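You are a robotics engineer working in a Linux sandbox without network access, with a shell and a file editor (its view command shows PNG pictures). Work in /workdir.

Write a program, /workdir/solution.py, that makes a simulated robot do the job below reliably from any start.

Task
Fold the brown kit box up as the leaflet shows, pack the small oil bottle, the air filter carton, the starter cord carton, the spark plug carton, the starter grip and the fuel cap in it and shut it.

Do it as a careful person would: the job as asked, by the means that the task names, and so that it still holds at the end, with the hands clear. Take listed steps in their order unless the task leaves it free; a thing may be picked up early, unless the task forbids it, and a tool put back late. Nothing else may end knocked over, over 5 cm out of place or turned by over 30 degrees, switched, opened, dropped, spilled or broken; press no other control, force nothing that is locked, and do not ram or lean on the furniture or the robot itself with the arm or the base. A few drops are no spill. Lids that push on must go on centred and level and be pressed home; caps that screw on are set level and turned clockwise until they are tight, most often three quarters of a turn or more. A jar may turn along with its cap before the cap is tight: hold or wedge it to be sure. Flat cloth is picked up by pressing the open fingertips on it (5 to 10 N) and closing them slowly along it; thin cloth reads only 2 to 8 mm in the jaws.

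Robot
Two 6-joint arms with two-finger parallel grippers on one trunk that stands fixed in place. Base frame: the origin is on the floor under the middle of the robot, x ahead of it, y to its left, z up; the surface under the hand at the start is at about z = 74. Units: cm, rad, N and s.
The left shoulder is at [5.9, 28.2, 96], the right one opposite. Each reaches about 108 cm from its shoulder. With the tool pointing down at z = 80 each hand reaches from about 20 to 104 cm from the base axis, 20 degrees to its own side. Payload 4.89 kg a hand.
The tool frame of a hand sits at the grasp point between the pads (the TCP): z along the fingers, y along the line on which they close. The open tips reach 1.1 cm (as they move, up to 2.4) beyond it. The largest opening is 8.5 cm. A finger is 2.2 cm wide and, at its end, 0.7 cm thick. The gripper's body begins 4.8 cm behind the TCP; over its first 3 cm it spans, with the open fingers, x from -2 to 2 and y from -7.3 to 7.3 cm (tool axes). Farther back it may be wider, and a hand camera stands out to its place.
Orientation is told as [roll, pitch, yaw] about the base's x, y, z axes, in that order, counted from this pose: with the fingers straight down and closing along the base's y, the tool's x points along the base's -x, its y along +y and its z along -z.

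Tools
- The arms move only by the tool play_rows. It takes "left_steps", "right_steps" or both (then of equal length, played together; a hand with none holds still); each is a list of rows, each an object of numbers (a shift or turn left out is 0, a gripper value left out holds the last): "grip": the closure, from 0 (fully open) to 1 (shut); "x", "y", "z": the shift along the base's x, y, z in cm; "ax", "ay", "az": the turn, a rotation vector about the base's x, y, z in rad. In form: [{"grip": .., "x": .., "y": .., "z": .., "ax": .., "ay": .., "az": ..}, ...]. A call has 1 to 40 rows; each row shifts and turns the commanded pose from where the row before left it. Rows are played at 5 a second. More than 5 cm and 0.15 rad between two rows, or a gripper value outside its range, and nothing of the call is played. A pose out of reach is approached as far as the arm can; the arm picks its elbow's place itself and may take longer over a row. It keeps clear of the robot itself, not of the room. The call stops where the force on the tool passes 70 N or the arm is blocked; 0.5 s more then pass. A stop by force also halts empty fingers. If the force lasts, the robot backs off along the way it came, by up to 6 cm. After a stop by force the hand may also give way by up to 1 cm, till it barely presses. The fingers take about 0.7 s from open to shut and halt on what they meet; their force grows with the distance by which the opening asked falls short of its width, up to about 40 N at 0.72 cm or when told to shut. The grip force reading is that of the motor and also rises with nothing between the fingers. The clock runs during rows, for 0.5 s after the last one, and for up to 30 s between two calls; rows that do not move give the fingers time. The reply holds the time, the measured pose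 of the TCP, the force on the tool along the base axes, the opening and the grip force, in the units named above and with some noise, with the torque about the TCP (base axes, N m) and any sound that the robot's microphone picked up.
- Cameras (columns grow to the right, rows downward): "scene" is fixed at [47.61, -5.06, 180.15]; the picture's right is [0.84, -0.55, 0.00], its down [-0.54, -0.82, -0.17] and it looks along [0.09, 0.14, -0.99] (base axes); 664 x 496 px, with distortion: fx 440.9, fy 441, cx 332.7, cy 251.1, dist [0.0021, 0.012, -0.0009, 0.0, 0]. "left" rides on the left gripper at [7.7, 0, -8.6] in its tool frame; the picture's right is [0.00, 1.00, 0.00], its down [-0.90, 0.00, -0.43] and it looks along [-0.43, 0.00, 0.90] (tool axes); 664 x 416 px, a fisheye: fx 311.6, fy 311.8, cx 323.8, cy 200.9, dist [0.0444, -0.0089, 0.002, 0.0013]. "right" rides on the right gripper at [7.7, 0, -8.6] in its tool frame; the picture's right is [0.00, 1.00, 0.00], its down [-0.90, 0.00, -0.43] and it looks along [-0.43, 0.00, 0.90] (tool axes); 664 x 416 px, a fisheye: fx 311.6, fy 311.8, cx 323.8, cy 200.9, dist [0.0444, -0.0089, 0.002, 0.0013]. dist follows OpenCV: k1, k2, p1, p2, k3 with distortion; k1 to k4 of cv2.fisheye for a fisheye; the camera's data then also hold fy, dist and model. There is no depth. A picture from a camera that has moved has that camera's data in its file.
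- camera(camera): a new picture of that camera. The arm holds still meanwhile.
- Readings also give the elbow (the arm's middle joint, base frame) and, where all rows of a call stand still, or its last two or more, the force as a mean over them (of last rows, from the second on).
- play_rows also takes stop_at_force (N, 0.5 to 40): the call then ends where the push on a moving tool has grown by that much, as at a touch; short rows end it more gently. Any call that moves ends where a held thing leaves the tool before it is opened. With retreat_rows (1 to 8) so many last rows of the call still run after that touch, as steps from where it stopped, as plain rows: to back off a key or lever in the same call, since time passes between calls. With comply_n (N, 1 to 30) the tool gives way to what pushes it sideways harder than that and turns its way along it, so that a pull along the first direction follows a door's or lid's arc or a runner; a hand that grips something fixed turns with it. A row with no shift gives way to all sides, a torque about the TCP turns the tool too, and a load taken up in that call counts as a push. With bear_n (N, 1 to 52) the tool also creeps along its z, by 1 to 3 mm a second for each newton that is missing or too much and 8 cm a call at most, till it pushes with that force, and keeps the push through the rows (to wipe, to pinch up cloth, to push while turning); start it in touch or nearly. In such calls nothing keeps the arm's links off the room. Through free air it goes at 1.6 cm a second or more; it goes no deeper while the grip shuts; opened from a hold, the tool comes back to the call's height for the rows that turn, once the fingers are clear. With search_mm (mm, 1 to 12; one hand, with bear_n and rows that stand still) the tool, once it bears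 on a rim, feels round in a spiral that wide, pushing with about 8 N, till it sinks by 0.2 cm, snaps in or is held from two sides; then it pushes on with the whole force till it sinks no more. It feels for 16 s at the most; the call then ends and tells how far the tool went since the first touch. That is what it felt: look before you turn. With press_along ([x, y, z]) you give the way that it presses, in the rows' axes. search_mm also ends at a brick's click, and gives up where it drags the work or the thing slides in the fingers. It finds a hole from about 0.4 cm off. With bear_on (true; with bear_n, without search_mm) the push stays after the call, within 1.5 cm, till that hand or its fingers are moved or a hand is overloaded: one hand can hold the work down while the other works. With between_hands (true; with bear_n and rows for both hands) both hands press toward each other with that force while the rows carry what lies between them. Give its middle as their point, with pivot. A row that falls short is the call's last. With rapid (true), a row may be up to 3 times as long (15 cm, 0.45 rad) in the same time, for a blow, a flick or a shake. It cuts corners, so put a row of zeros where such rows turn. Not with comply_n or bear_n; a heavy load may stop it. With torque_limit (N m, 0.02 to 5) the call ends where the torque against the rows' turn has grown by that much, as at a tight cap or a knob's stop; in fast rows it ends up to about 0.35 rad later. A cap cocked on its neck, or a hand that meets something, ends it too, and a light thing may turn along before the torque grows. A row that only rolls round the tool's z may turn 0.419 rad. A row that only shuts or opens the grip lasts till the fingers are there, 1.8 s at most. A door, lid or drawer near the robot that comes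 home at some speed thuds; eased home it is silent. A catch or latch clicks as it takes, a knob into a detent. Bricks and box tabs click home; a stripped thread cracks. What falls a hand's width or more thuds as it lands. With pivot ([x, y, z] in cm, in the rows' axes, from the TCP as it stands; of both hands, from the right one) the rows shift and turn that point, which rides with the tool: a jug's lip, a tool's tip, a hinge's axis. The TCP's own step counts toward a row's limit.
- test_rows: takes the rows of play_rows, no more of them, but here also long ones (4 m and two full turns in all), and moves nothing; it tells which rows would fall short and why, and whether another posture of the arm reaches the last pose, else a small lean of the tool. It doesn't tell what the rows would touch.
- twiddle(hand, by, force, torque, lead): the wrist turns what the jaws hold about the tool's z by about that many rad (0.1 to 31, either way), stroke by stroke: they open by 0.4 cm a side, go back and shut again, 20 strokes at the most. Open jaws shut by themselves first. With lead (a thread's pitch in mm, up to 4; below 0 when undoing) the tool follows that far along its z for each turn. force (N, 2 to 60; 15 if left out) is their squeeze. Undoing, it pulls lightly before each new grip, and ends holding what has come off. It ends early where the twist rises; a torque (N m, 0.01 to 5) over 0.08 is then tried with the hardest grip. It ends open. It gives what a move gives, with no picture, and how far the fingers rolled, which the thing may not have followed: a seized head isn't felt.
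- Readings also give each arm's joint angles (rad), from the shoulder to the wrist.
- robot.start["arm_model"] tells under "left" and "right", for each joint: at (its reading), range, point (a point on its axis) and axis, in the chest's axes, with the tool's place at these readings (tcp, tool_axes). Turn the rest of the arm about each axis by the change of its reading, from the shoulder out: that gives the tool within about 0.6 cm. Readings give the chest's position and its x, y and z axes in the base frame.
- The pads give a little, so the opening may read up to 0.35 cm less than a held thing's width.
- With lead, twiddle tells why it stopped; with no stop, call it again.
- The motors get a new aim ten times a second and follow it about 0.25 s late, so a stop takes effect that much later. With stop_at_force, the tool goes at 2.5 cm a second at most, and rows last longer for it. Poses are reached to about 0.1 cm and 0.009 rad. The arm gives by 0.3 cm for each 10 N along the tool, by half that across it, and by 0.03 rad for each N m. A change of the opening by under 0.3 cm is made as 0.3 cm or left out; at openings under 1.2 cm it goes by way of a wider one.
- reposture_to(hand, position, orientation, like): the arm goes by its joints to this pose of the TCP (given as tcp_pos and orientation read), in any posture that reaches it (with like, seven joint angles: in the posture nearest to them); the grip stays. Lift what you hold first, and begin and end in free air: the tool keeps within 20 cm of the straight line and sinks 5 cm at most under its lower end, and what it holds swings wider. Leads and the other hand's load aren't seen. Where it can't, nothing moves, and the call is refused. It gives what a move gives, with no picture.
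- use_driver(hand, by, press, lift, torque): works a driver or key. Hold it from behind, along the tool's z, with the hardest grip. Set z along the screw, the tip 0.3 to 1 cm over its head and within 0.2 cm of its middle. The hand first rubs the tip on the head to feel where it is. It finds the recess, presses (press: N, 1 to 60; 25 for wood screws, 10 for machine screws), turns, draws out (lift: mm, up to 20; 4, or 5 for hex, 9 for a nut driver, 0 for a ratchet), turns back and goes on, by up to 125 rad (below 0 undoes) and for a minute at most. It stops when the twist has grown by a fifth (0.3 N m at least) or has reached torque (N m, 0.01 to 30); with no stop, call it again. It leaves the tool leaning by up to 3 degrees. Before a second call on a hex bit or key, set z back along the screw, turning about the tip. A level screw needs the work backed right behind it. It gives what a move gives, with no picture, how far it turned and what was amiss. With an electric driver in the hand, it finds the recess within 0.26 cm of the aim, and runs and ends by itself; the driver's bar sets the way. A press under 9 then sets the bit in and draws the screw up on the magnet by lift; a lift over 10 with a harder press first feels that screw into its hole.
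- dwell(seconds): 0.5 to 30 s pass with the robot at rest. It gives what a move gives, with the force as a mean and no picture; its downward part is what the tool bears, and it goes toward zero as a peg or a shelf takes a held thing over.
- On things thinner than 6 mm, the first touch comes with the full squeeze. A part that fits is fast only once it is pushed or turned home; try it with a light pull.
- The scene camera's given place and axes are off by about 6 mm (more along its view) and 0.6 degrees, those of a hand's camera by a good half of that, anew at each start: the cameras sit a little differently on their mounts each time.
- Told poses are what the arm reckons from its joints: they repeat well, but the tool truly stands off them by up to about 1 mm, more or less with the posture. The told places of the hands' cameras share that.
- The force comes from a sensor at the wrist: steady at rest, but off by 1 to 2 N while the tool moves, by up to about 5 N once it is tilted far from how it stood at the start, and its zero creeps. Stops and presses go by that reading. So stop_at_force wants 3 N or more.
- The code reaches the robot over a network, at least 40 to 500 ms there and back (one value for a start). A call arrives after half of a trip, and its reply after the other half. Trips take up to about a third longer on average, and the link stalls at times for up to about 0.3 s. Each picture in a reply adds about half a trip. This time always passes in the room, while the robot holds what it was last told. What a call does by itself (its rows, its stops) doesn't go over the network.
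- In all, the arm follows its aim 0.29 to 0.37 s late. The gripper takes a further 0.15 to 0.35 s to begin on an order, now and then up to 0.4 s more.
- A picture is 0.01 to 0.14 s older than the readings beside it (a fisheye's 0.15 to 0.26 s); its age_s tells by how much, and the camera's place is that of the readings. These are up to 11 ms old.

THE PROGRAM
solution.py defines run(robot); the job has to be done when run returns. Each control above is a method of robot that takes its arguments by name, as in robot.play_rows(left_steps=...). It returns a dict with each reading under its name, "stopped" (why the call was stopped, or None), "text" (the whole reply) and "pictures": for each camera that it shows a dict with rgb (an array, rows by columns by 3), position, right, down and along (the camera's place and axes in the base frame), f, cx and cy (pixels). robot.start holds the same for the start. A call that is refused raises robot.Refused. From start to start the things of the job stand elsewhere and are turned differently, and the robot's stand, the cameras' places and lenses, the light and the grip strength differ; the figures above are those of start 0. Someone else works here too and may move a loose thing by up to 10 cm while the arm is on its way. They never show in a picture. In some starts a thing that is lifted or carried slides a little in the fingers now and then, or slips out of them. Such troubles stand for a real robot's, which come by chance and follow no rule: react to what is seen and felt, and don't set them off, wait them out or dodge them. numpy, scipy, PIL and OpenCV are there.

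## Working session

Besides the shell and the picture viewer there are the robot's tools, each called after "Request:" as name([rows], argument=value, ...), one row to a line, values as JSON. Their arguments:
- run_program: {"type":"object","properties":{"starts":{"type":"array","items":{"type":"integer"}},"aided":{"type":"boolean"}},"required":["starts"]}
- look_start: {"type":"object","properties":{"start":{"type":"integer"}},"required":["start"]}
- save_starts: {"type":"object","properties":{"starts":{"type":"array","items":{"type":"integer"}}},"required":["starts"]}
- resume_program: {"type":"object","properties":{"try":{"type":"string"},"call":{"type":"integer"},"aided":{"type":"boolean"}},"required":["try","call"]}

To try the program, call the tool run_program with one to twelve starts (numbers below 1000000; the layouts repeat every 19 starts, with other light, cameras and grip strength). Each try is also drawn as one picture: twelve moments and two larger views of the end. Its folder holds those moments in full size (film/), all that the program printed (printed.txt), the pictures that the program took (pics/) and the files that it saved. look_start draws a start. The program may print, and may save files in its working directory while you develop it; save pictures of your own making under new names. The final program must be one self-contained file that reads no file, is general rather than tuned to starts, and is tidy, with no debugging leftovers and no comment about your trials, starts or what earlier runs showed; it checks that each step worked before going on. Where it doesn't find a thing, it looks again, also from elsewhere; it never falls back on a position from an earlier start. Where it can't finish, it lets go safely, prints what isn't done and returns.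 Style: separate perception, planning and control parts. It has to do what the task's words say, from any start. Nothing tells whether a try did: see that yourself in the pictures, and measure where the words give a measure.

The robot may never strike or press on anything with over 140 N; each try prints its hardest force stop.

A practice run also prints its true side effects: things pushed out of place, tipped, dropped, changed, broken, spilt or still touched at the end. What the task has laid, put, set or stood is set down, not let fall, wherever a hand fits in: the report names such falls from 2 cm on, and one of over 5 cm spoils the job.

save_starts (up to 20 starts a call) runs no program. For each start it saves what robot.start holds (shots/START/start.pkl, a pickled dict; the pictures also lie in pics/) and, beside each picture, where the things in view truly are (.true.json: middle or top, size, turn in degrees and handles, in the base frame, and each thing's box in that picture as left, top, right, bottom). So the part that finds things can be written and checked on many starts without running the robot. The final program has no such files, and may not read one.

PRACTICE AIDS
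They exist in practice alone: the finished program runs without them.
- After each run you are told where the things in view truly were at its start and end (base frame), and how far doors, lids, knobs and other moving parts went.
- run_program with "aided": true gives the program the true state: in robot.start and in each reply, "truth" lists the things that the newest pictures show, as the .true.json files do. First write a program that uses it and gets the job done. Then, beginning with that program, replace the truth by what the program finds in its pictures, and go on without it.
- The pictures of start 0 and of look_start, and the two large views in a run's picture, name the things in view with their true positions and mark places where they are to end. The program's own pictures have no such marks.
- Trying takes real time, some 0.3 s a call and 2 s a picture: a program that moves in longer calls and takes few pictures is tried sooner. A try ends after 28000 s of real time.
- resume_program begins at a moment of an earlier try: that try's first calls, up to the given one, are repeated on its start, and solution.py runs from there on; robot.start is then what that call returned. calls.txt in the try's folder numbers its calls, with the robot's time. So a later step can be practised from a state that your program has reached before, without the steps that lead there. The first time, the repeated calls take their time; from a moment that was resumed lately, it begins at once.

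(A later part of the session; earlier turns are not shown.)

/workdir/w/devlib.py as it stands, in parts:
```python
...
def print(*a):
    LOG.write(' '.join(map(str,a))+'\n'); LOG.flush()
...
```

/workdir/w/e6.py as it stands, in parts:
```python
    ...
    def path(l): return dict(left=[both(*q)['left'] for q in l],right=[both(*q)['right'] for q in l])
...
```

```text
truly, at the end (base frame, cm): brown kit box wall top middle [67.9, 11.3, 79.3], turned to 89.8 degrees (shut 90.0, open 0.0); brown kit box lid middle [68.1, 2.9, 79.3], turned to 90.3 degrees (shut 90.0, open 0.0); brown kit box lid flap middle [67.9, 10.5, 77.1], turned to 89.8 degrees (shut 90.0, open 0.0); brown kit box inner wall middle [67.9, 10.9, 76.7], turned to 89.4 degrees (shut 90.0, open 0.0); brown kit box front wall middle [67.9, 11.6, 76.7], turned to 89.4 degrees (shut 90.0, open 0.0); brown kit box back wall middle [68.3, -4.7, 76.7], turned to 89.6 degrees (shut 90.0, open 0.0); brown kit box right side middle [57.4, 3.2, 76.7], turned to 89.2 degrees (shut 90.0, open 0.0); brown kit box left side middle [78.8, 3.7, 76.7], turned to 89.2 degrees (shut 90.0, open 0.0); box leaflet middle [106.2, 19.4, 87.3], turned -70.0 degrees
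truly, parts that move: brown kit box right lid wing turns from 90 (shut) to 0 (open) degrees: 0 at the start, 0 to 158.3 on the way, 91.1 at the end; brown kit box right back ear turns from 90 (shut) to 0 (open) degrees: 0 at the start, -44.6 to 158 on the way, 89.6 at the end; brown kit box inner wall turns from 90 (shut) to 0 (open) degrees: -0 at the start, -0 to 109.5 on the way, 89.4 at the end; brown kit box wall top turns from 90 (shut) to 0 (open) degrees: -0 at the start, -0 to 97.8 on the way, 89.8 at the end; brown kit box front wall turns from 90 (shut) to 0 (open) degrees: -0 at the start, -0 to 90.5 on the way, 89.4 at the end; brown kit box right front ear turns from 90 (shut) to 0 (open) degrees: -0 at the start, -44.6 to 159.5 on the way, 89.6 at the end; brown kit box right side turns from 90 (shut) to 0 (open) degrees: 0 at the start, 0 to 151 on the way, 89.2 at the end; brown kit box lid turns from 90 (shut) to 0 (open) degrees: 0 at the start, -0.3 to 90.3 on the way, 90.3 at the end
The box is folded, packed and shut.

start 143: the program ran to its end; ended at 649 s after 266 calls; force stops 0; side effects: none; picture: runs/081_start143/film.png
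truly, at the start (base frame, cm): brown kit box middle [62.2, 14.7, 74.1], turned 153.0 degrees; small oil bottle middle [58.9, -26.6, 75.0], turned -137.0 degrees; brown kit box inside top [62.2, 14.6, 74.3], turned 153.0 degrees; air filter carton middle [57.0, 41.1, 75.0], turned -179.0 degrees; starter cord carton middle [60.6, 48.9, 75.0], turned 172.0 degrees; spark plug carton middle [78.2, 40.0, 75.1], turned 133.0 degrees; starter grip middle [74.5, -9.3, 74.9], turned 175.0 degrees; fuel cap middle [70.9, -41.7, 75.0], turned -156.0 degrees; brown kit box left lid wing middle [63.6, -9.7, 74.1], turned to 0.0 degrees (shut 90.0, open 0.0); brown kit box lid flap middle [48.5, -12.7, 74.1], turned to 0.0 degrees (shut 90.0, open 0.0); brown kit box lid middle [52.9, -4.0, 74.1], turned to -0.0 degrees (shut 90.0, open 0.0); brown kit box left back ear middle [69.3, -0.7, 74.1], turned to 0.0 degrees (shut 90.0, open 0.0); brown kit box right front ear middle [55.3, 30.3, 74.1], turned to -0.0 degrees (shut 90.0, open 0.0); brown kit box inner wall middle [69.6, 29.5, 74.1], turned to -0.0 degrees (shut 90.0, open 0.0); brown kit box wall top middle [68.4, 26.9, 74.1], turned to -0.0 degrees (shut 90.0, open 0.0); brown kit box back wall middle [57.4, 5.2, 74.1], turned to -0.0 degrees (shut 90.0, open 0.0)
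truly, at the end (base frame, cm): brown kit box wall top middle [57.6, 15.5, 79.2], turned to 90.8 degrees (shut 90.0, open 0.0); brown kit box lid middle [57.6, 6.9, 79.2], turned to 92.4 degrees (shut 90.0, open 0.0); brown kit box lid flap middle [57.6, 14.7, 77.1], turned to 87.4 degrees (shut 90.0, open 0.0); brown kit box front wall middle [57.6, 15.8, 76.7], turned to 89.4 degrees (shut 90.0, open 0.0); brown kit box inner wall middle [57.6, 15.1, 76.7], turned to 88.4 degrees (shut 90.0, open 0.0); brown kit box back wall middle [57.7, -0.6, 76.7], turned to 87.9 degrees (shut 90.0, open 0.0); brown kit box right side middle [47.0, 7.6, 76.7], turned to 89.3 degrees (shut 90.0, open 0.0); brown kit box left side middle [68.3, 7.7, 76.7], turned to 89.3 degrees (shut 90.0, open 0.0); box leaflet middle [95.4, -2.3, 87.3], turned -97.0 degrees
truly, parts that move: brown kit box left lid wing turns from 90 (shut) to 0 (open) degrees: 0 at the start, 0 to 163.3 on the way, 93.9 at the end; brown kit box lid flap turns from 90 (shut) to 0 (open) degrees: 0 at the start, 0 to 120.4 on the way, 87.4 at the end; brown kit box lid turns from 90 (shut) to 0 (open) degrees: -0 at the start, -0.4 to 92.4 on the way, 92.4 at the end; brown kit box left back ear turns from 90 (shut) to 0 (open) degrees: 0 at the start, -41.5 to 156.6 on the way, 89.5 at the end; brown kit box right front ear turns from 90 (shut) to 0 (open) degrees: -0 at the start, -44.3 to 159 on the way, 89.6 at the end; brown kit box inner wall turns from 90 (shut) to 0 (open) degrees: -0 at the start, -0 to 109.3 on the way, 88.4 at the end; brown kit box wall top turns from 90 (shut) to 0 (open) degrees: -0 at the start, -0 to 98 on the way, 90.8 at the end; brown kit box back wall turns from 90 (shut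) to 0 (open) degrees: -0 at the start, -0.1 to 90.5 on the way, 87.9 at the end
The box is folded, packed and shut.

start 144: the program ran to its end; ended at 722 s after 269 calls; force stops 0; side effects: none; picture: runs/081_start144/film.png
truly, at the start (base frame, cm): brown kit box middle [62.7, -1.5, 74.1], turned -162.0 degrees; small oil bottle middle [45.6, -18.7, 75.0], turned 130.0 degrees; brown kit box inside top [62.7, -1.6, 74.3], turned -162.0 degrees; air filter carton middle [59.0, 36.5, 75.0], turned 88.0 degrees; starter cord carton middle [75.5, 36.8, 75.0], turned -27.0 degrees; spark plug carton middle [55.1, 26.1, 75.1], turned -26.0 degrees; starter grip middle [46.4, -29.5, 74.9], turned 95.0 degrees; fuel cap middle [57.2, -43.9, 75.0], turned -56.0 degrees; brown kit box right lid wing middle [57.8, -25.5, 74.1], turned to 0.0 degrees (shut 90.0, open 0.0); brown kit box inner wall middle [57.5, 14.2, 74.1], turned to -0.0 degrees (shut 90.0, open 0.0); brown kit box wall top middle [58.4, 11.5, 74.1], turned to -0.0 degrees (shut 90.0, open 0.0); brown kit box right back ear middle [53.5, -15.7, 74.1], turned to 0.0 degrees (shut 90.0, open 0.0); brown kit box front wall middle [59.3, 8.7, 74.1], turned to -0.0 degrees (shut 90.0, open 0.0); brown kit box left front ear middle [71.8, 12.9, 74.1], turned to -0.0 degrees (shut 90.0, open 0.0); brown kit box lid middle [69.2, -21.3, 74.1], turned to 0.0 degrees (shut 90.0, open 0.0); brown kit box back wall middle [66.0, -11.6, 74.1], turned to -0.0 degrees (shut 90.0, open 0.0)
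truly, at the end (base frame, cm): brown kit box wall top middle [52.8, 7.8, 79.2], turned to 90.8 degrees (shut 90.0, open 0.0); brown kit box lid middle [52.9, -0.8, 79.3], turned to 92.1 degrees (shut 90.0, open 0.0); brown kit box lid flap middle [52.8, 6.9, 77.2], turned to 87.6 degrees (shut 90.0, open 0.0); brown kit box front wall middle [52.8, 8.1, 76.7], turned to 89.4 degrees (shut 90.0, open 0.0); brown kit box inner wall middle [52.8, 7.4, 76.7], turned to 88.4 degrees (shut 90.0, open 0.0); brown kit box back wall middle [53.0, -8.4, 76.7], turned to 87.5 degrees (shut 90.0, open 0.0); brown kit box right lid wing middle [42.8, -0.6, 77.3], turned to 94.1 degrees (shut 90.0, open 0.0); brown kit box right side middle [42.2, -0.2, 76.7], turned to 89.3 degrees (shut 90.0, open 0.0); brown kit box left side middle [63.6, 0.0, 76.7], turned to 89.3 degrees (shut 90.0, open 0.0)
truly, parts that move: brown kit box right lid wing turns from 90 (shut) to 0 (open) degrees: 0 at the start, 0 to 163.3 on the way, 94.1 at the end; brown kit box inner wall turns from 90 (shut) to 0 (open) degrees: -0 at the start, -0 to 109.6 on the way, 88.4 at the end; brown kit box wall top turns from 90 (shut) to 0 (open) degrees: -0 at the start, -0.1 to 97.6 on the way, 90.8 at the end; brown kit box right back ear turns from 90 (shut) to 0 (open) degrees: 0 at the start, -40 to 157.5 on the way, 89.4 at the end; brown kit box front wall turns from 90 (shut) to 0 (open) degrees: -0 at the start, -0.1 to 90.5 on the way, 89.4 at the end; brown kit box left front ear turns from 90 (shut) to 0 (open) degrees: -0 at the start, -58 to 157.9 on the way, 89.6 at the end; brown kit box lid turns from 90 (shut) to 0 (open) degrees: 0 at the start, -0.3 to 92.1 on the way, 92.1 at the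 end; brown kit box back wall turns from 90 (shut) to 0 (open) degrees: -0 at the start, -0.1 to 90.5 on the way, 87.5 at the end
The box is folded, packed and shut.

start 145: the program ran to its end; ended at 636 s after 245 calls; force stops 0; side effects: none; picture: runs/081_start145/film.png
truly, at the start (base frame, cm): brown kit box middle [55.9, 17.7, 74.1], turned -165.0 degrees; small oil bottle middle [58.7, -26.5, 75.0], turned 90.0 degrees; brown kit box inside top [56.0, 17.5, 74.3], turned -165.0 degrees; air filter carton middle [77.1, 50.1, 75.0], turned 8.0 degrees; starter cord carton middle [74.3, 40.7, 75.0], turned 178.0 degrees; spark plug carton middle [46.7, 41.9, 75.1], turned -114.0 degrees; starter grip middle [44.7, -20.3, 74.9], turned -130.0 degrees; fuel cap middle [72.1, -25.6, 75.0], turned 19.0 degrees; brown kit box right lid wing middle [49.6, -6.0, 74.1], turned to 0.0 degrees (shut 90.0, open 0.0); brown kit box lid middle [61.3, -2.5, 74.1], turned to 0.0 degrees (shut 90.0, open 0.0); brown kit box lid flap middle [63.8, -11.9, 74.1], turned to 0.0 degrees (shut 90.0, open 0.0); brown kit box back wall middle [58.7, 7.3, 74.1], turned to -0.0 degrees (shut 90.0, open 0.0); brown kit box right back ear middle [45.9, 4.0, 74.1], turned to 0.0 degrees (shut 90.0, open 0.0); brown kit box left front ear middle [65.9, 31.5, 74.1], turned to -0.0 degrees (shut 90.0, open 0.0); brown kit box left lid wing middle [73.1, 0.3, 74.1], turned to 0.0 degrees (shut 90.0, open 0.0); brown kit box inner wall middle [51.7, 33.6, 74.1], turned to -0.0 degrees (shut 90.0, open 0.0)
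truly, at the end (base frame, cm): brown kit box wall top middle [53.0, 14.1, 79.3], turned to 89.8 degrees (shut 90.0, open 0.0); brown kit box lid middle [53.0, 5.8, 79.2], turned to 90.4 degrees (shut 90.0, open 0.0); brown kit box lid flap middle [53.0, 13.4, 77.0], turned to 89.7 degrees (shut 90.0, open 0.0); brown kit box front wall middle [53.0, 14.5, 76.7], turned to 89.4 degrees (shut 90.0, open 0.0); brown kit box inner wall middle [53.0, 13.7, 76.7], turned to 89.4 degrees (shut 90.0, open 0.0); brown kit box back wall middle [53.1, -1.9, 76.7], turned to 90.0 degrees (shut 90.0, open 0.0); brown kit box right lid wing middle [43.0, 6.0, 77.2], turned to 93.7 degrees (shut 90.0, open 0.0); brown kit box right side middle [42.4, 6.2, 76.7], turned to 89.2 degrees (shut 90.0, open 0.0); brown kit box left side middle [63.7, 6.3, 76.7], turned to 89.2 degrees (shut 90.0, open 0.0); box leaflet middle [93.5, 17.7, 87.3], turned -77.0 degrees
truly, parts that move: brown kit box right lid wing turns from 90 (shut) to 0 (open) degrees: 0 at the start, 0 to 163.2 on the way, 93.7 at the end; brown kit box lid turns from 90 (shut) to 0 (open) degrees: 0 at the start, -0.3 to 90.4 on the way, 90.4 at the end; brown kit box lid flap turns from 90 (shut) to 0 (open) degrees: 0 at the start, 0 to 119.1 on the way, 89.7 at the end; brown kit box back wall turns from 90 (shut) to 0 (open) degrees: -0 at the start, -0.1 to 90.5 on the way, 90 at the end; brown kit box right back ear turns from 90 (shut) to 0 (open) degrees: 0 at the start, -49.5 to 158.8 on the way, 89.6 at the end; brown kit box left front ear turns from 90 (shut) to 0 (open) degrees: -0 at the start, -53.7 to 157.6 on the way, 89.6 at the end; brown kit box left lid wing turns from 90 (shut) to 0 (open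) degrees: 0 at the start, 0 to 165.3 on the way, 94.8 at the end; brown kit box inner wall turns from 90 (shut) to 0 (open) degrees: -0 at the start, -0.6 to 108.5 on the way, 89.4 at the end
The box is folded, packed and shut.

start 146: the program ran to its end; ended at 667 s after 237 calls; force stops 0; side effects: none; picture: runs/081_start146/film.png
truly, at the start (base frame, cm): brown kit box middle [55.4, 10.7, 74.1], turned 169.0 degrees; small oil bottle middle [66.2, -25.4, 75.0], turned -119.0 degrees; brown kit box inside top [55.3, 10.6, 74.3], turned 169.0 degrees; air filter carton middle [61.3, 36.6, 75.0], turned 173.0 degrees; starter cord carton middle [78.8, 43.3, 75.0], turned 60.0 degrees; spark plug carton middle [51.5, 37.2, 75.1], turned 164.0 degrees; starter grip middle [82.2, -32.2, 74.9], turned -67.0 degrees; fuel cap middle [57.7, -36.4, 75.0], turned 24.0 degrees; brown kit box lid flap middle [49.3, -19.3, 74.1], turned to 0.0 degrees (shut 90.0, open 0.0); brown kit box left lid wing middle [63.1, -12.5, 74.1], turned to 0.0 degrees (shut 90.0, open 0.0); brown kit box lid middle [51.2, -9.8, 74.1], turned to 0.0 degrees (shut 90.0, open 0.0); brown kit box left back ear middle [66.2, -2.3, 74.1], turned to 0.0 degrees (shut 90.0, open 0.0); brown kit box right lid wing middle [39.2, -7.7, 74.1], turned to 0.0 degrees (shut 90.0, open 0.0); brown kit box back wall middle [53.2, 0.2, 74.1], turned to -0.0 degrees (shut 90.0, open 0.0); brown kit box inner wall middle [58.7, 26.9, 74.1], turned to -0.0 degrees (shut 90.0, open 0.0); brown kit box wall top middle [58.1, 24.1, 74.1], turned to -0.0 degrees (shut 90.0, open 0.0)
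truly, at the end (base frame, cm): brown kit box middle [52.8, 7.7, 74.1], turned -179.0 degrees; brown kit box wall top middle [52.6, 15.5, 79.2], turned to 91.7 degrees (shut 90.0, open 0.0); brown kit box lid middle [52.8, 7.2, 79.0], turned to 92.1 degrees (shut 90.0, open 0.0); brown kit box front wall middle [52.6, 15.9, 76.7], turned to 89.4 degrees (shut 90.0, open 0.0); brown kit box inner wall middle [52.6, 15.2, 76.7], turned to 87.5 degrees (shut 90.0, open 0.0); brown kit box lid flap middle [52.6, 14.8, 76.6], turned to 88.0 degrees (shut 90.0, open 0.0); brown kit box back wall middle [53.0, -0.5, 76.7], turned to 89.8 degrees (shut 90.0, open 0.0); brown kit box right lid wing middle [42.7, 7.2, 77.0], turned to 94.2 degrees (shut 90.0, open 0.0); brown kit box right side middle [42.1, 7.5, 76.7], turned to 89.4 degrees (shut 90.0, open 0.0); brown kit box left side middle [63.4, 7.9, 76.7], turned to 89.9 degrees (shut 90.0, open 0.0); box leaflet middle [88.9, 2.2, 87.3], turned -97.0 degrees
truly, parts that move: brown kit box lid flap turns from 90 (shut) to 0 (open) degrees: 0 at the start, 0 to 119.7 on the way, 88 at the end; brown kit box left lid wing turns from 90 (shut) to 0 (open) degrees: 0 at the start, 0 to 168.4 on the way, 97.4 at the end; brown kit box lid turns from 90 (shut) to 0 (open) degrees: 0 at the start, -0.3 to 92.1 on the way, 92.1 at the end; brown kit box left back ear turns from 90 (shut) to 0 (open) degrees: 0 at the start, -68 to 157.6 on the way, 89.6 at the end; brown kit box right lid wing turns from 90 (shut) to 0 (open) degrees: 0 at the start, 0 to 164 on the way, 94.2 at the end; brown kit box back wall turns from 90 (shut) to 0 (open) degrees: -0 at the start, -0.1 to 90.5 on the way, 89.8 at the end; brown kit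 box inner wall turns from 90 (shut) to 0 (open) degrees: -0 at the start, -0 to 109.4 on the way, 87.5 at the end; brown kit box wall top turns from 90 (shut) to 0 (open) degrees: -0 at the start, -0 to 97.4 on the way, 91.7 at the end
The box is folded, packed and shut.

start 147: the program ran to its end; ended at 680 s after 267 calls; force stops 0; side effects: none; picture: runs/081_start147/film.png
truly, at the start (base frame, cm): brown kit box middle [70.7, 8.8, 74.1], turned -177.0 degrees; small oil bottle middle [60.9, -34.9, 75.0], turned 138.0 degrees; brown kit box inside top [70.7, 8.6, 74.3], turned -177.0 degrees; air filter carton middle [71.6, 36.2, 75.0], turned -86.0 degrees; starter cord carton middle [66.6, 48.0, 75.0], turned -164.0 degrees; spark plug carton middle [54.9, 40.0, 75.1], turned 32.0 degrees; starter grip middle [53.9, -22.1, 74.9], turned 113.0 degrees; fuel cap middle [88.2, -27.0, 75.0], turned 113.0 degrees; brown kit box right lid wing middle [59.8, -13.1, 74.1], turned to 0.0 degrees (shut 90.0, open 0.0); brown kit box right back ear middle [58.1, -2.6, 74.1], turned to 0.0 degrees (shut 90.0, open 0.0); brown kit box lid middle [71.9, -12.1, 74.1], turned to 0.0 degrees (shut 90.0, open 0.0); brown kit box lid flap middle [72.5, -21.9, 74.1], turned to 0.0 degrees (shut 90.0, open 0.0); brown kit box back wall middle [71.3, -1.9, 74.1], turned to -0.0 degrees (shut 90.0, open 0.0); brown kit box right side middle [57.5, 8.0, 74.1], turned to 0.0 degrees (shut 90.0, open 0.0); brown kit box inner wall middle [69.8, 25.2, 74.1], turned to -0.0 degrees (shut 90.0, open 0.0); brown kit box wall top middle [69.9, 22.4, 74.1], turned to -0.0 degrees (shut 90.0, open 0.0)
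truly, at the end (base frame, cm): brown kit box wall top middle [62.2, 16.1, 79.3], turned to 90.1 degrees (shut 90.0, open 0.0); brown kit box lid middle [62.4, 7.7, 79.2], turned to 91.0 degrees (shut 90.0, open 0.0); brown kit box lid flap middle [62.2, 15.3, 76.9], turned to 88.9 degrees (shut 90.0, open 0.0); brown kit box front wall middle [62.2, 16.4, 76.7], turned to 89.4 degrees (shut 90.0, open 0.0); brown kit box inner wall middle [62.2, 15.7, 76.7], turned to 89.3 degrees (shut 90.0, open 0.0); brown kit box back wall middle [62.6, 0.0, 76.7], turned to 89.7 degrees (shut 90.0, open 0.0); brown kit box right lid wing middle [52.3, 7.7, 77.2], turned to 93.2 degrees (shut 90.0, open 0.0); brown kit box right side middle [51.7, 7.9, 76.7], turned to 89.3 degrees (shut 90.0, open 0.0); brown kit box left side middle [73.1, 8.5, 76.7], turned to 89.3 degrees (shut 90.0, open 0.0)
truly, parts that move: brown kit box right lid wing turns from 90 (shut) to 0 (open) degrees: 0 at the start, 0 to 162.4 on the way, 93.2 at the end; brown kit box right back ear turns from 90 (shut) to 0 (open) degrees: 0 at the start, -43.9 to 158.6 on the way, 89.6 at the end; brown kit box lid turns from 90 (shut) to 0 (open) degrees: 0 at the start, -0.4 to 91 on the way, 91 at the end; brown kit box lid flap turns from 90 (shut) to 0 (open) degrees: 0 at the start, 0 to 119.7 on the way, 88.9 at the end; brown kit box back wall turns from 90 (shut) to 0 (open) degrees: -0 at the start, -0.1 to 90.5 on the way, 89.7 at the end; brown kit box right side turns from 90 (shut) to 0 (open) degrees: 0 at the start, 0 to 150.8 on the way, 89.3 at the end; brown kit box inner wall turns from 90 (shut) to 0 (open) degrees: -0 at the start, -0 to 109.5 on the way, 89.3 at the end; brown kit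 box wall top turns from 90 (shut) to 0 (open) degrees: -0 at the start, -0 to 97.8 on the way, 90.1 at the end
The box is folded, packed and shut.
```

```bash
cd /workdir && for d in runs/081_start*; do echo "$(basename $d) pics=$(ls $d/pics | grep -c png) $(cat $d/printed.txt | tr '\n' ' ')"; done; head -5 runs/081_start136/calls.txt; ls runs/081_start136/pics | grep png | tr '\n' ' '; echo; grep -il "left the\|leaves the\|slip\|thud" runs/081_start*/calls.txt; cut -d' ' -f2- runs/081_start139/calls.txt | sed 's/[0-9.]\+/N/g' | cut -c1-90 | sort | uniq -c | sort -rn | head
```

```text
081_start136 pics=45 The box is folded, packed and shut. 
081_start137 pics=47 The box is folded, packed and shut. 
081_start138 pics=61 The box is folded, packed and shut. 
081_start139 pics=66 The box is folded, packed and shut. 
081_start140 pics=50 The box is folded, packed and shut. 
081_start141 pics=47 The box is folded, packed and shut. 
081_start142 pics=51 The box is folded, packed and shut. 
081_start143 pics=51 The box is folded, packed and shut. 
081_start144 pics=52 The box is folded, packed and shut. 
081_start145 pics=47 The box is folded, packed and shut. 
081_start146 pics=46 The box is folded, packed and shut. 
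081_start147 pics=60 The box is folded, packed and shut. 
1 1.6 s play_rows
2 5.4 s play_rows
3 5.5 s camera
4 5.8 s camera
5 9.6 s play_rows
000_left.png 000_right.png 000_scene.png 004_left.png 005_right.png 007_left.png 008_right.png 011_left.png 012_right.png 018_left.png 019_right.png 024_right.png 049_right.png 051_right.png 059_right.png 066_left.png 074_left.png 094_left.png 096_left.png 097_right.png 122_right.png 134_right.png 142_right.png 144_left.png 145_right.png 149_right.png 160_left.png 161_right.png 165_left.png 176_left.png 177_right.png 180_left.png 191_left.png 192_right.png 195_left.png 206_left.png 207_right.png 211_right.png 222_left.png 223_right.png 226_right.png 237_left.png 238_right.png 257_left.png 258_right.png 
    226 N s play_rows
     63 N s camera
```

View /workdir/runs/081_start139/film.png

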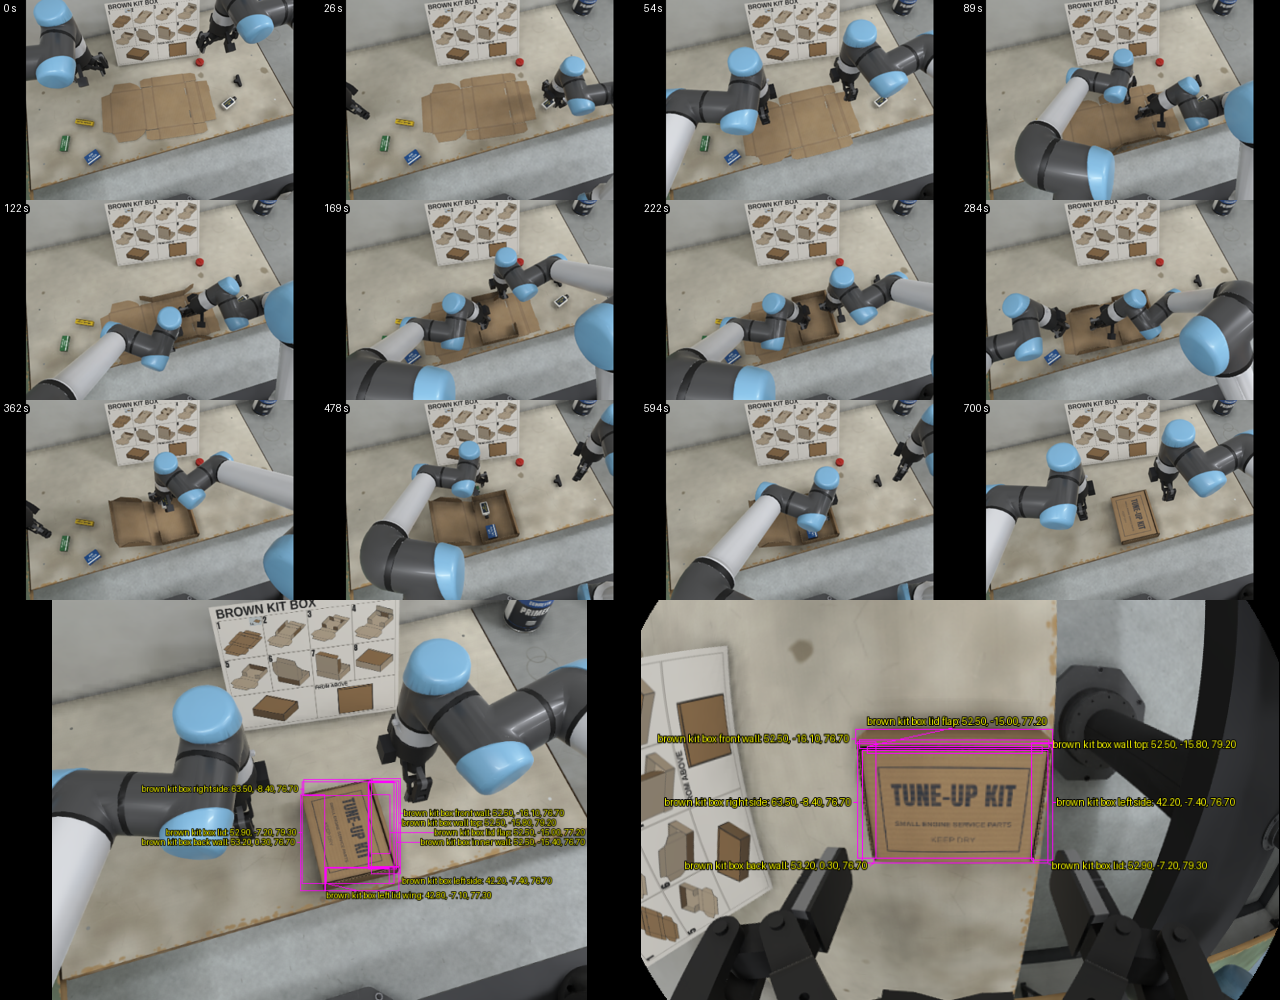

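```bash
cd /workdir && python - <<'P'
import glob,os
from PIL import Image,ImageDraw
W,H=420,300
out=Image.new('RGB',(4*W,3*H))
for i,d in enumerate(sorted(glob.glob('runs/081_start*'))):
    p=sorted(glob.glob(d+'/pics/*.png'))
    f=p[-3] if d[-3:]!='139' else p[-4]
    im=Image.open(f).convert('RGB').crop((150,40,514,300)).resize((W,H))
    ImageDraw.Draw(im).text((4,4),d[-3:]+' '+os.path.basename(f),fill=(255,0,0))
    out.paste(im,((i%4)*W,(i//4)*H))
out.save('w/trays081.png')
for s in (138,139,147,144,143,142,140):
    print(s,' '.join(os.path.basename(f)[:5] for f in sorted(glob.glob(f'runs/081_start{s}/pics/*.png'))))
P
```

```text
138 000_l 000_r 000_s 004_l 005_r 007_l 008_r 011_l 012_r 019_l 020_r 025_l 026_r 031_r 056_r 058_r 066_r 073_l 081_l 101_l 103_l 104_r 129_r 140_r 148_r 151_l 152_r 155_r 163_l 164_r 167_l 168_r 170_l 171_r 174_l 175_r 179_r 182_r 185_r 188_r 200_l 201_r 204_r 207_r 211_l 222_l 223_r 226_l 237_l 238_r 241_l 252_l 253_r 256_r 267_l 268_r 271_r 282_l 283_r 302_l 303_r
139 000_l 000_r 000_s 004_l 005_r 007_l 008_r 011_l 012_r 016_r 034_l 035_r 040_l 065_l 067_l 075_l 081_r 089_r 108_r 110_l 111_r 136_l 147_l 155_l 158_l 159_r 162_r 173_l 174_r 177_l 189_l 190_r 193_l 201_l 202_r 205_l 206_r 208_l 209_r 211_l 212_r 216_l 219_l 222_l 225_l 236_l 237_r 241_l 244_l 247_l 250_l 261_l 262_r 265_r 269_r 272_l 283_l 284_r 287_r 298_l 299_r 302_r 313_l 314_r 333_l 334_r
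147 000_l 000_r 000_s 004_l 005_r 007_l 008_r 011_l 012_r 016_r 034_l 035_r 040_r 065_r 067_r 075_r 082_l 090_l 110_l 112_l 113_r 138_r 150_r 158_r 160_l 161_r 165_r 176_l 177_r 180_l 191_l 192_r 196_l 207_l 208_r 211_l 222_l 223_r 226_r 234_l 235_r 238_l 239_r 241_l 242_r 244_l 245_r 249_r 252_r 255_r 258_r 269_l 270_r 273_l 276_l 280_r 290_l 291_r 311_l 312_r
144 000_l 000_r 000_s 004_l 005_r 007_l 008_r 011_l 012_r 017_r 032_l 041_l 045_l 060_r 077_l 078_r 084_l 086_r 091_r 113_r 115_r 123_r 129_l 136_l 155_l 157_l 158_r 182_r 193_r 201_r 203_l 204_r 208_r 219_l 220_r 223_l 234_l 235_r 238_l 249_l 250_r 253_l 264_l 265_r 268_r 279_l 280_r 284_r 294_l 295_r 315_l 316_r
143 000_l 000_r 000_s 004_l 005_r 007_l 008_r 011_l 012_r 016_r 031_r 040_r 043_r 060_l 062_r 068_l 069_r 075_r 103_r 105_r 113_r 119_l 127_l 151_l 153_l 154_r 178_r 189_r 197_r 200_l 201_r 204_r 215_l 216_r 219_l 230_l 231_r 234_l 245_l 246_r 250_l 260_l 261_r 265_r 275_l 276_r 280_r 290_l 291_r 311_l 312_r
142 000_l 000_r 000_s 004_l 005_r 007_l 008_r 011_l 012_r 016_r 034_l 035_r 041_l 042_r 046_r 055_r 058_r 064_r 086_r 089_r 097_r 103_l 111_l 131_l 133_l 134_r 170_r 181_r 189_r 192_l 193_r 196_r 207_l 208_r 211_l 222_l 223_r 226_l 237_l 238_r 242_l 253_l 254_r 257_r 268_l 269_r 272_r 283_l 284_r 303_l 304_r
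140 000_l 000_r 000_s 004_l 005_r 007_l 009_r 011_l 012_r 017_r 032_r 047_r 065_l 066_r 071_r 094_r 097_r 105_r 111_l 119_l 139_l 141_l 142_r 166_r 177_r 186_r 188_l 189_r 192_r 199_r 202_r 213_l 214_r 217_l 228_l 229_r 233_l 243_l 244_r 248_l 259_l 260_r 263_r 274_l 275_r 278_r 289_l 290_r 310_l 311_r
```

View /workdir/w/trays081.png

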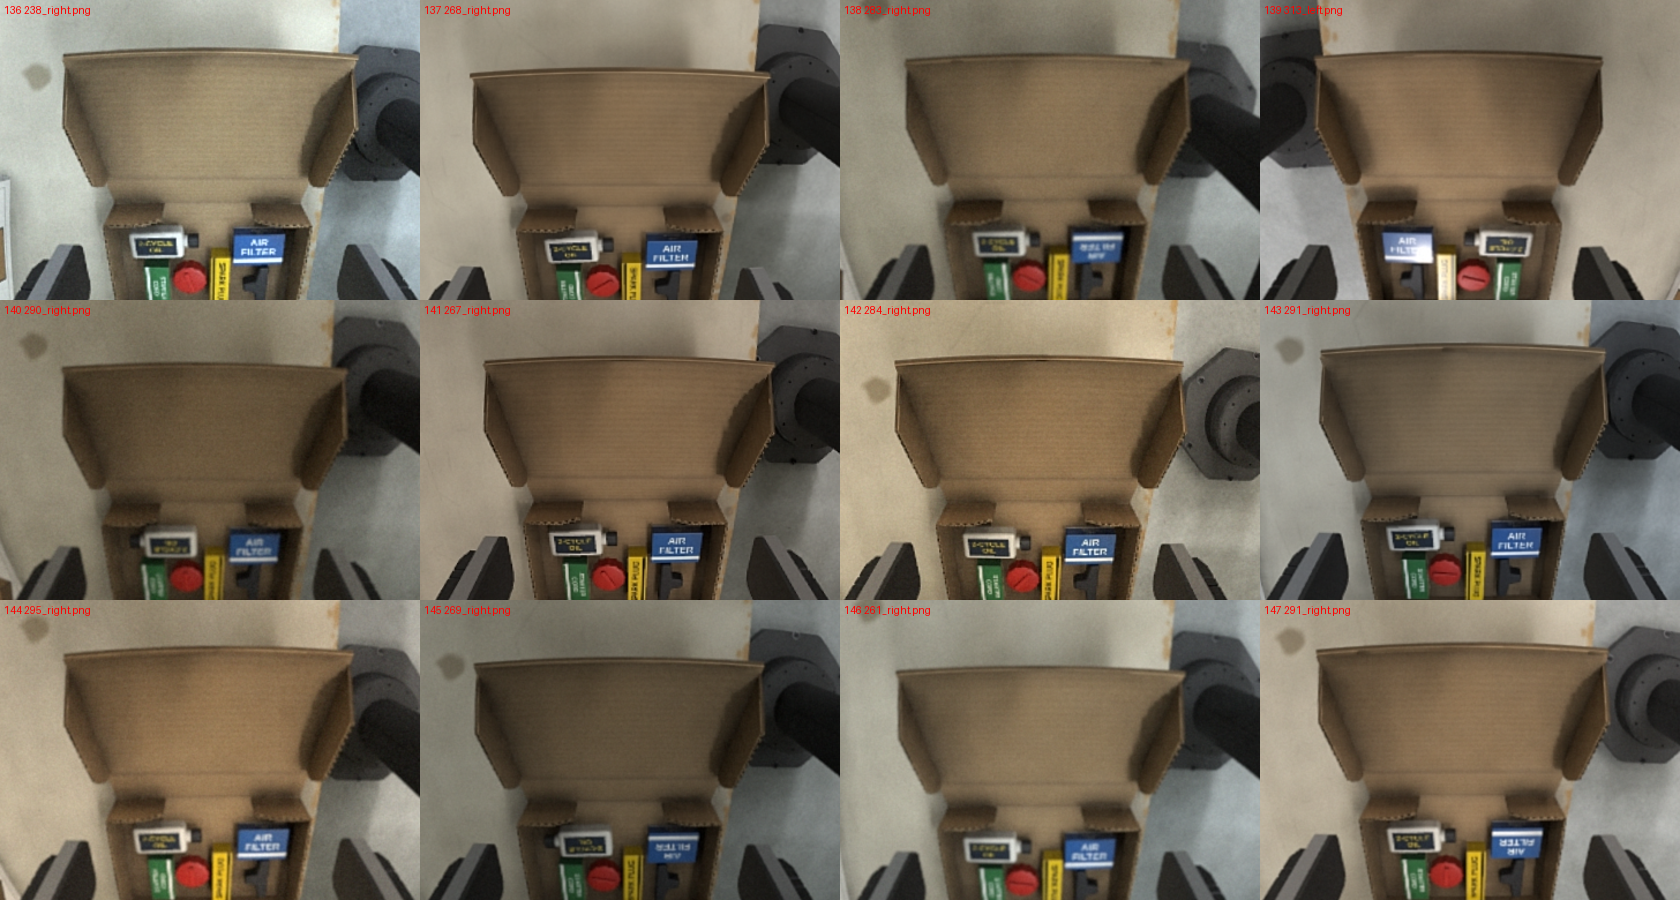

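```bash
cd /workdir && python - <<'P'
import glob,os
from PIL import Image,ImageDraw
W,H=415,260
sel={138:['155_right','164_right','179_right','182_right'],139:['193_left','201_left','216_left','219_left'],147:['226_right','235_right','249_right','252_right']}
out=Image.new('RGB',(4*W,3*H))
for r,(s,names) in enumerate(sel.items()):
    for c,n in enumerate(names):
        im=Image.open(f'runs/081_start{s}/pics/{n}.png').convert('RGB').resize((W,H))
        ImageDraw.Draw(im).text((4,4),f'{s} {n}',fill=(255,0,0))
        out.paste(im,(c*W,r*H))
out.save('w/slips081.png')
P
cmp solution.py final_v4.py && cmp solution.py runs/081_start136/solution.py && echo same; sed -n 1,18p solution.py; grep -n "#" solution.py | grep -v "^[0-9]*:# " | cut -c1-170
```

```text
same
"""Fold the brown kit box, pack the six parts in it and shut it.

Lengths are in cm, forces in N, angles in degrees unless a name says otherwise.
The box frame has u across the box (toward the robot), v from the front wall
toward the lid and w up from the table.
"""
import re
from contextlib import contextmanager, suppress
from dataclasses import dataclass, replace
from itertools import product
from typing import Optional

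import cv2
import numpy as np
from scipy import ndimage
from scipy.optimize import least_squares
from scipy.spatial.transform import Rotation

150:        self.mount = np.zeros(6)    # shift (cm) and turn (rad) from its told place, in its own axes
151:        self.tint = np.zeros(3)     # the bare table's log colour in its pictures, with a mean of zero
152:        self.card_warmth = 0.0      # the warmth from which on a pixel shows card and not table
468:DARKNESS = {'dark': 0.55, 'black': 0.75, 'jet': 1.0}    # how far below the surroundings' log brightness; a shadow may be dark, too
476:PARTS = {  # each part's usual shape, then those that it may show after a fall
607:    PATTERN = (  # spots, their height, their shade and the colour in which it shows
635:    LEAST_BLOB = 0.2    # a highlight may split the cap
713:SURVEYS = (  # rounds of the left hand's stations: x, y, z and the camera's heading
817:FINGER_PROFILE = ((0.0, 0.0), (0.7, 0.0), (1.25, 1.5), (2.2, 4.0), (3.05, 5.1))    # from the pad's face, and up from the tip
1029:SLOTS = {  # u, v and the direction of the part's length
```

View /workdir/w/slips081.png

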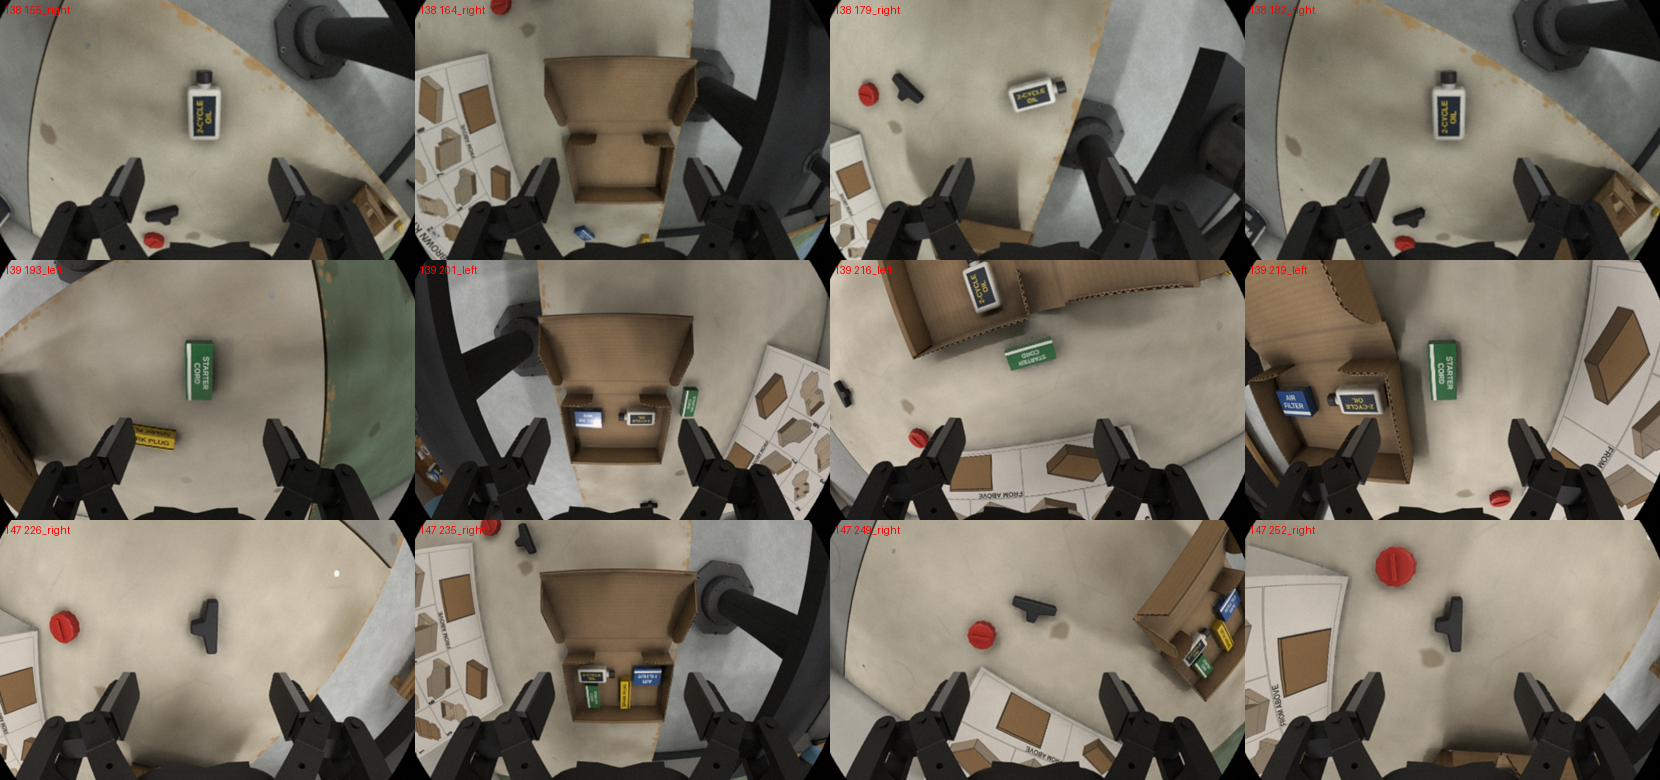

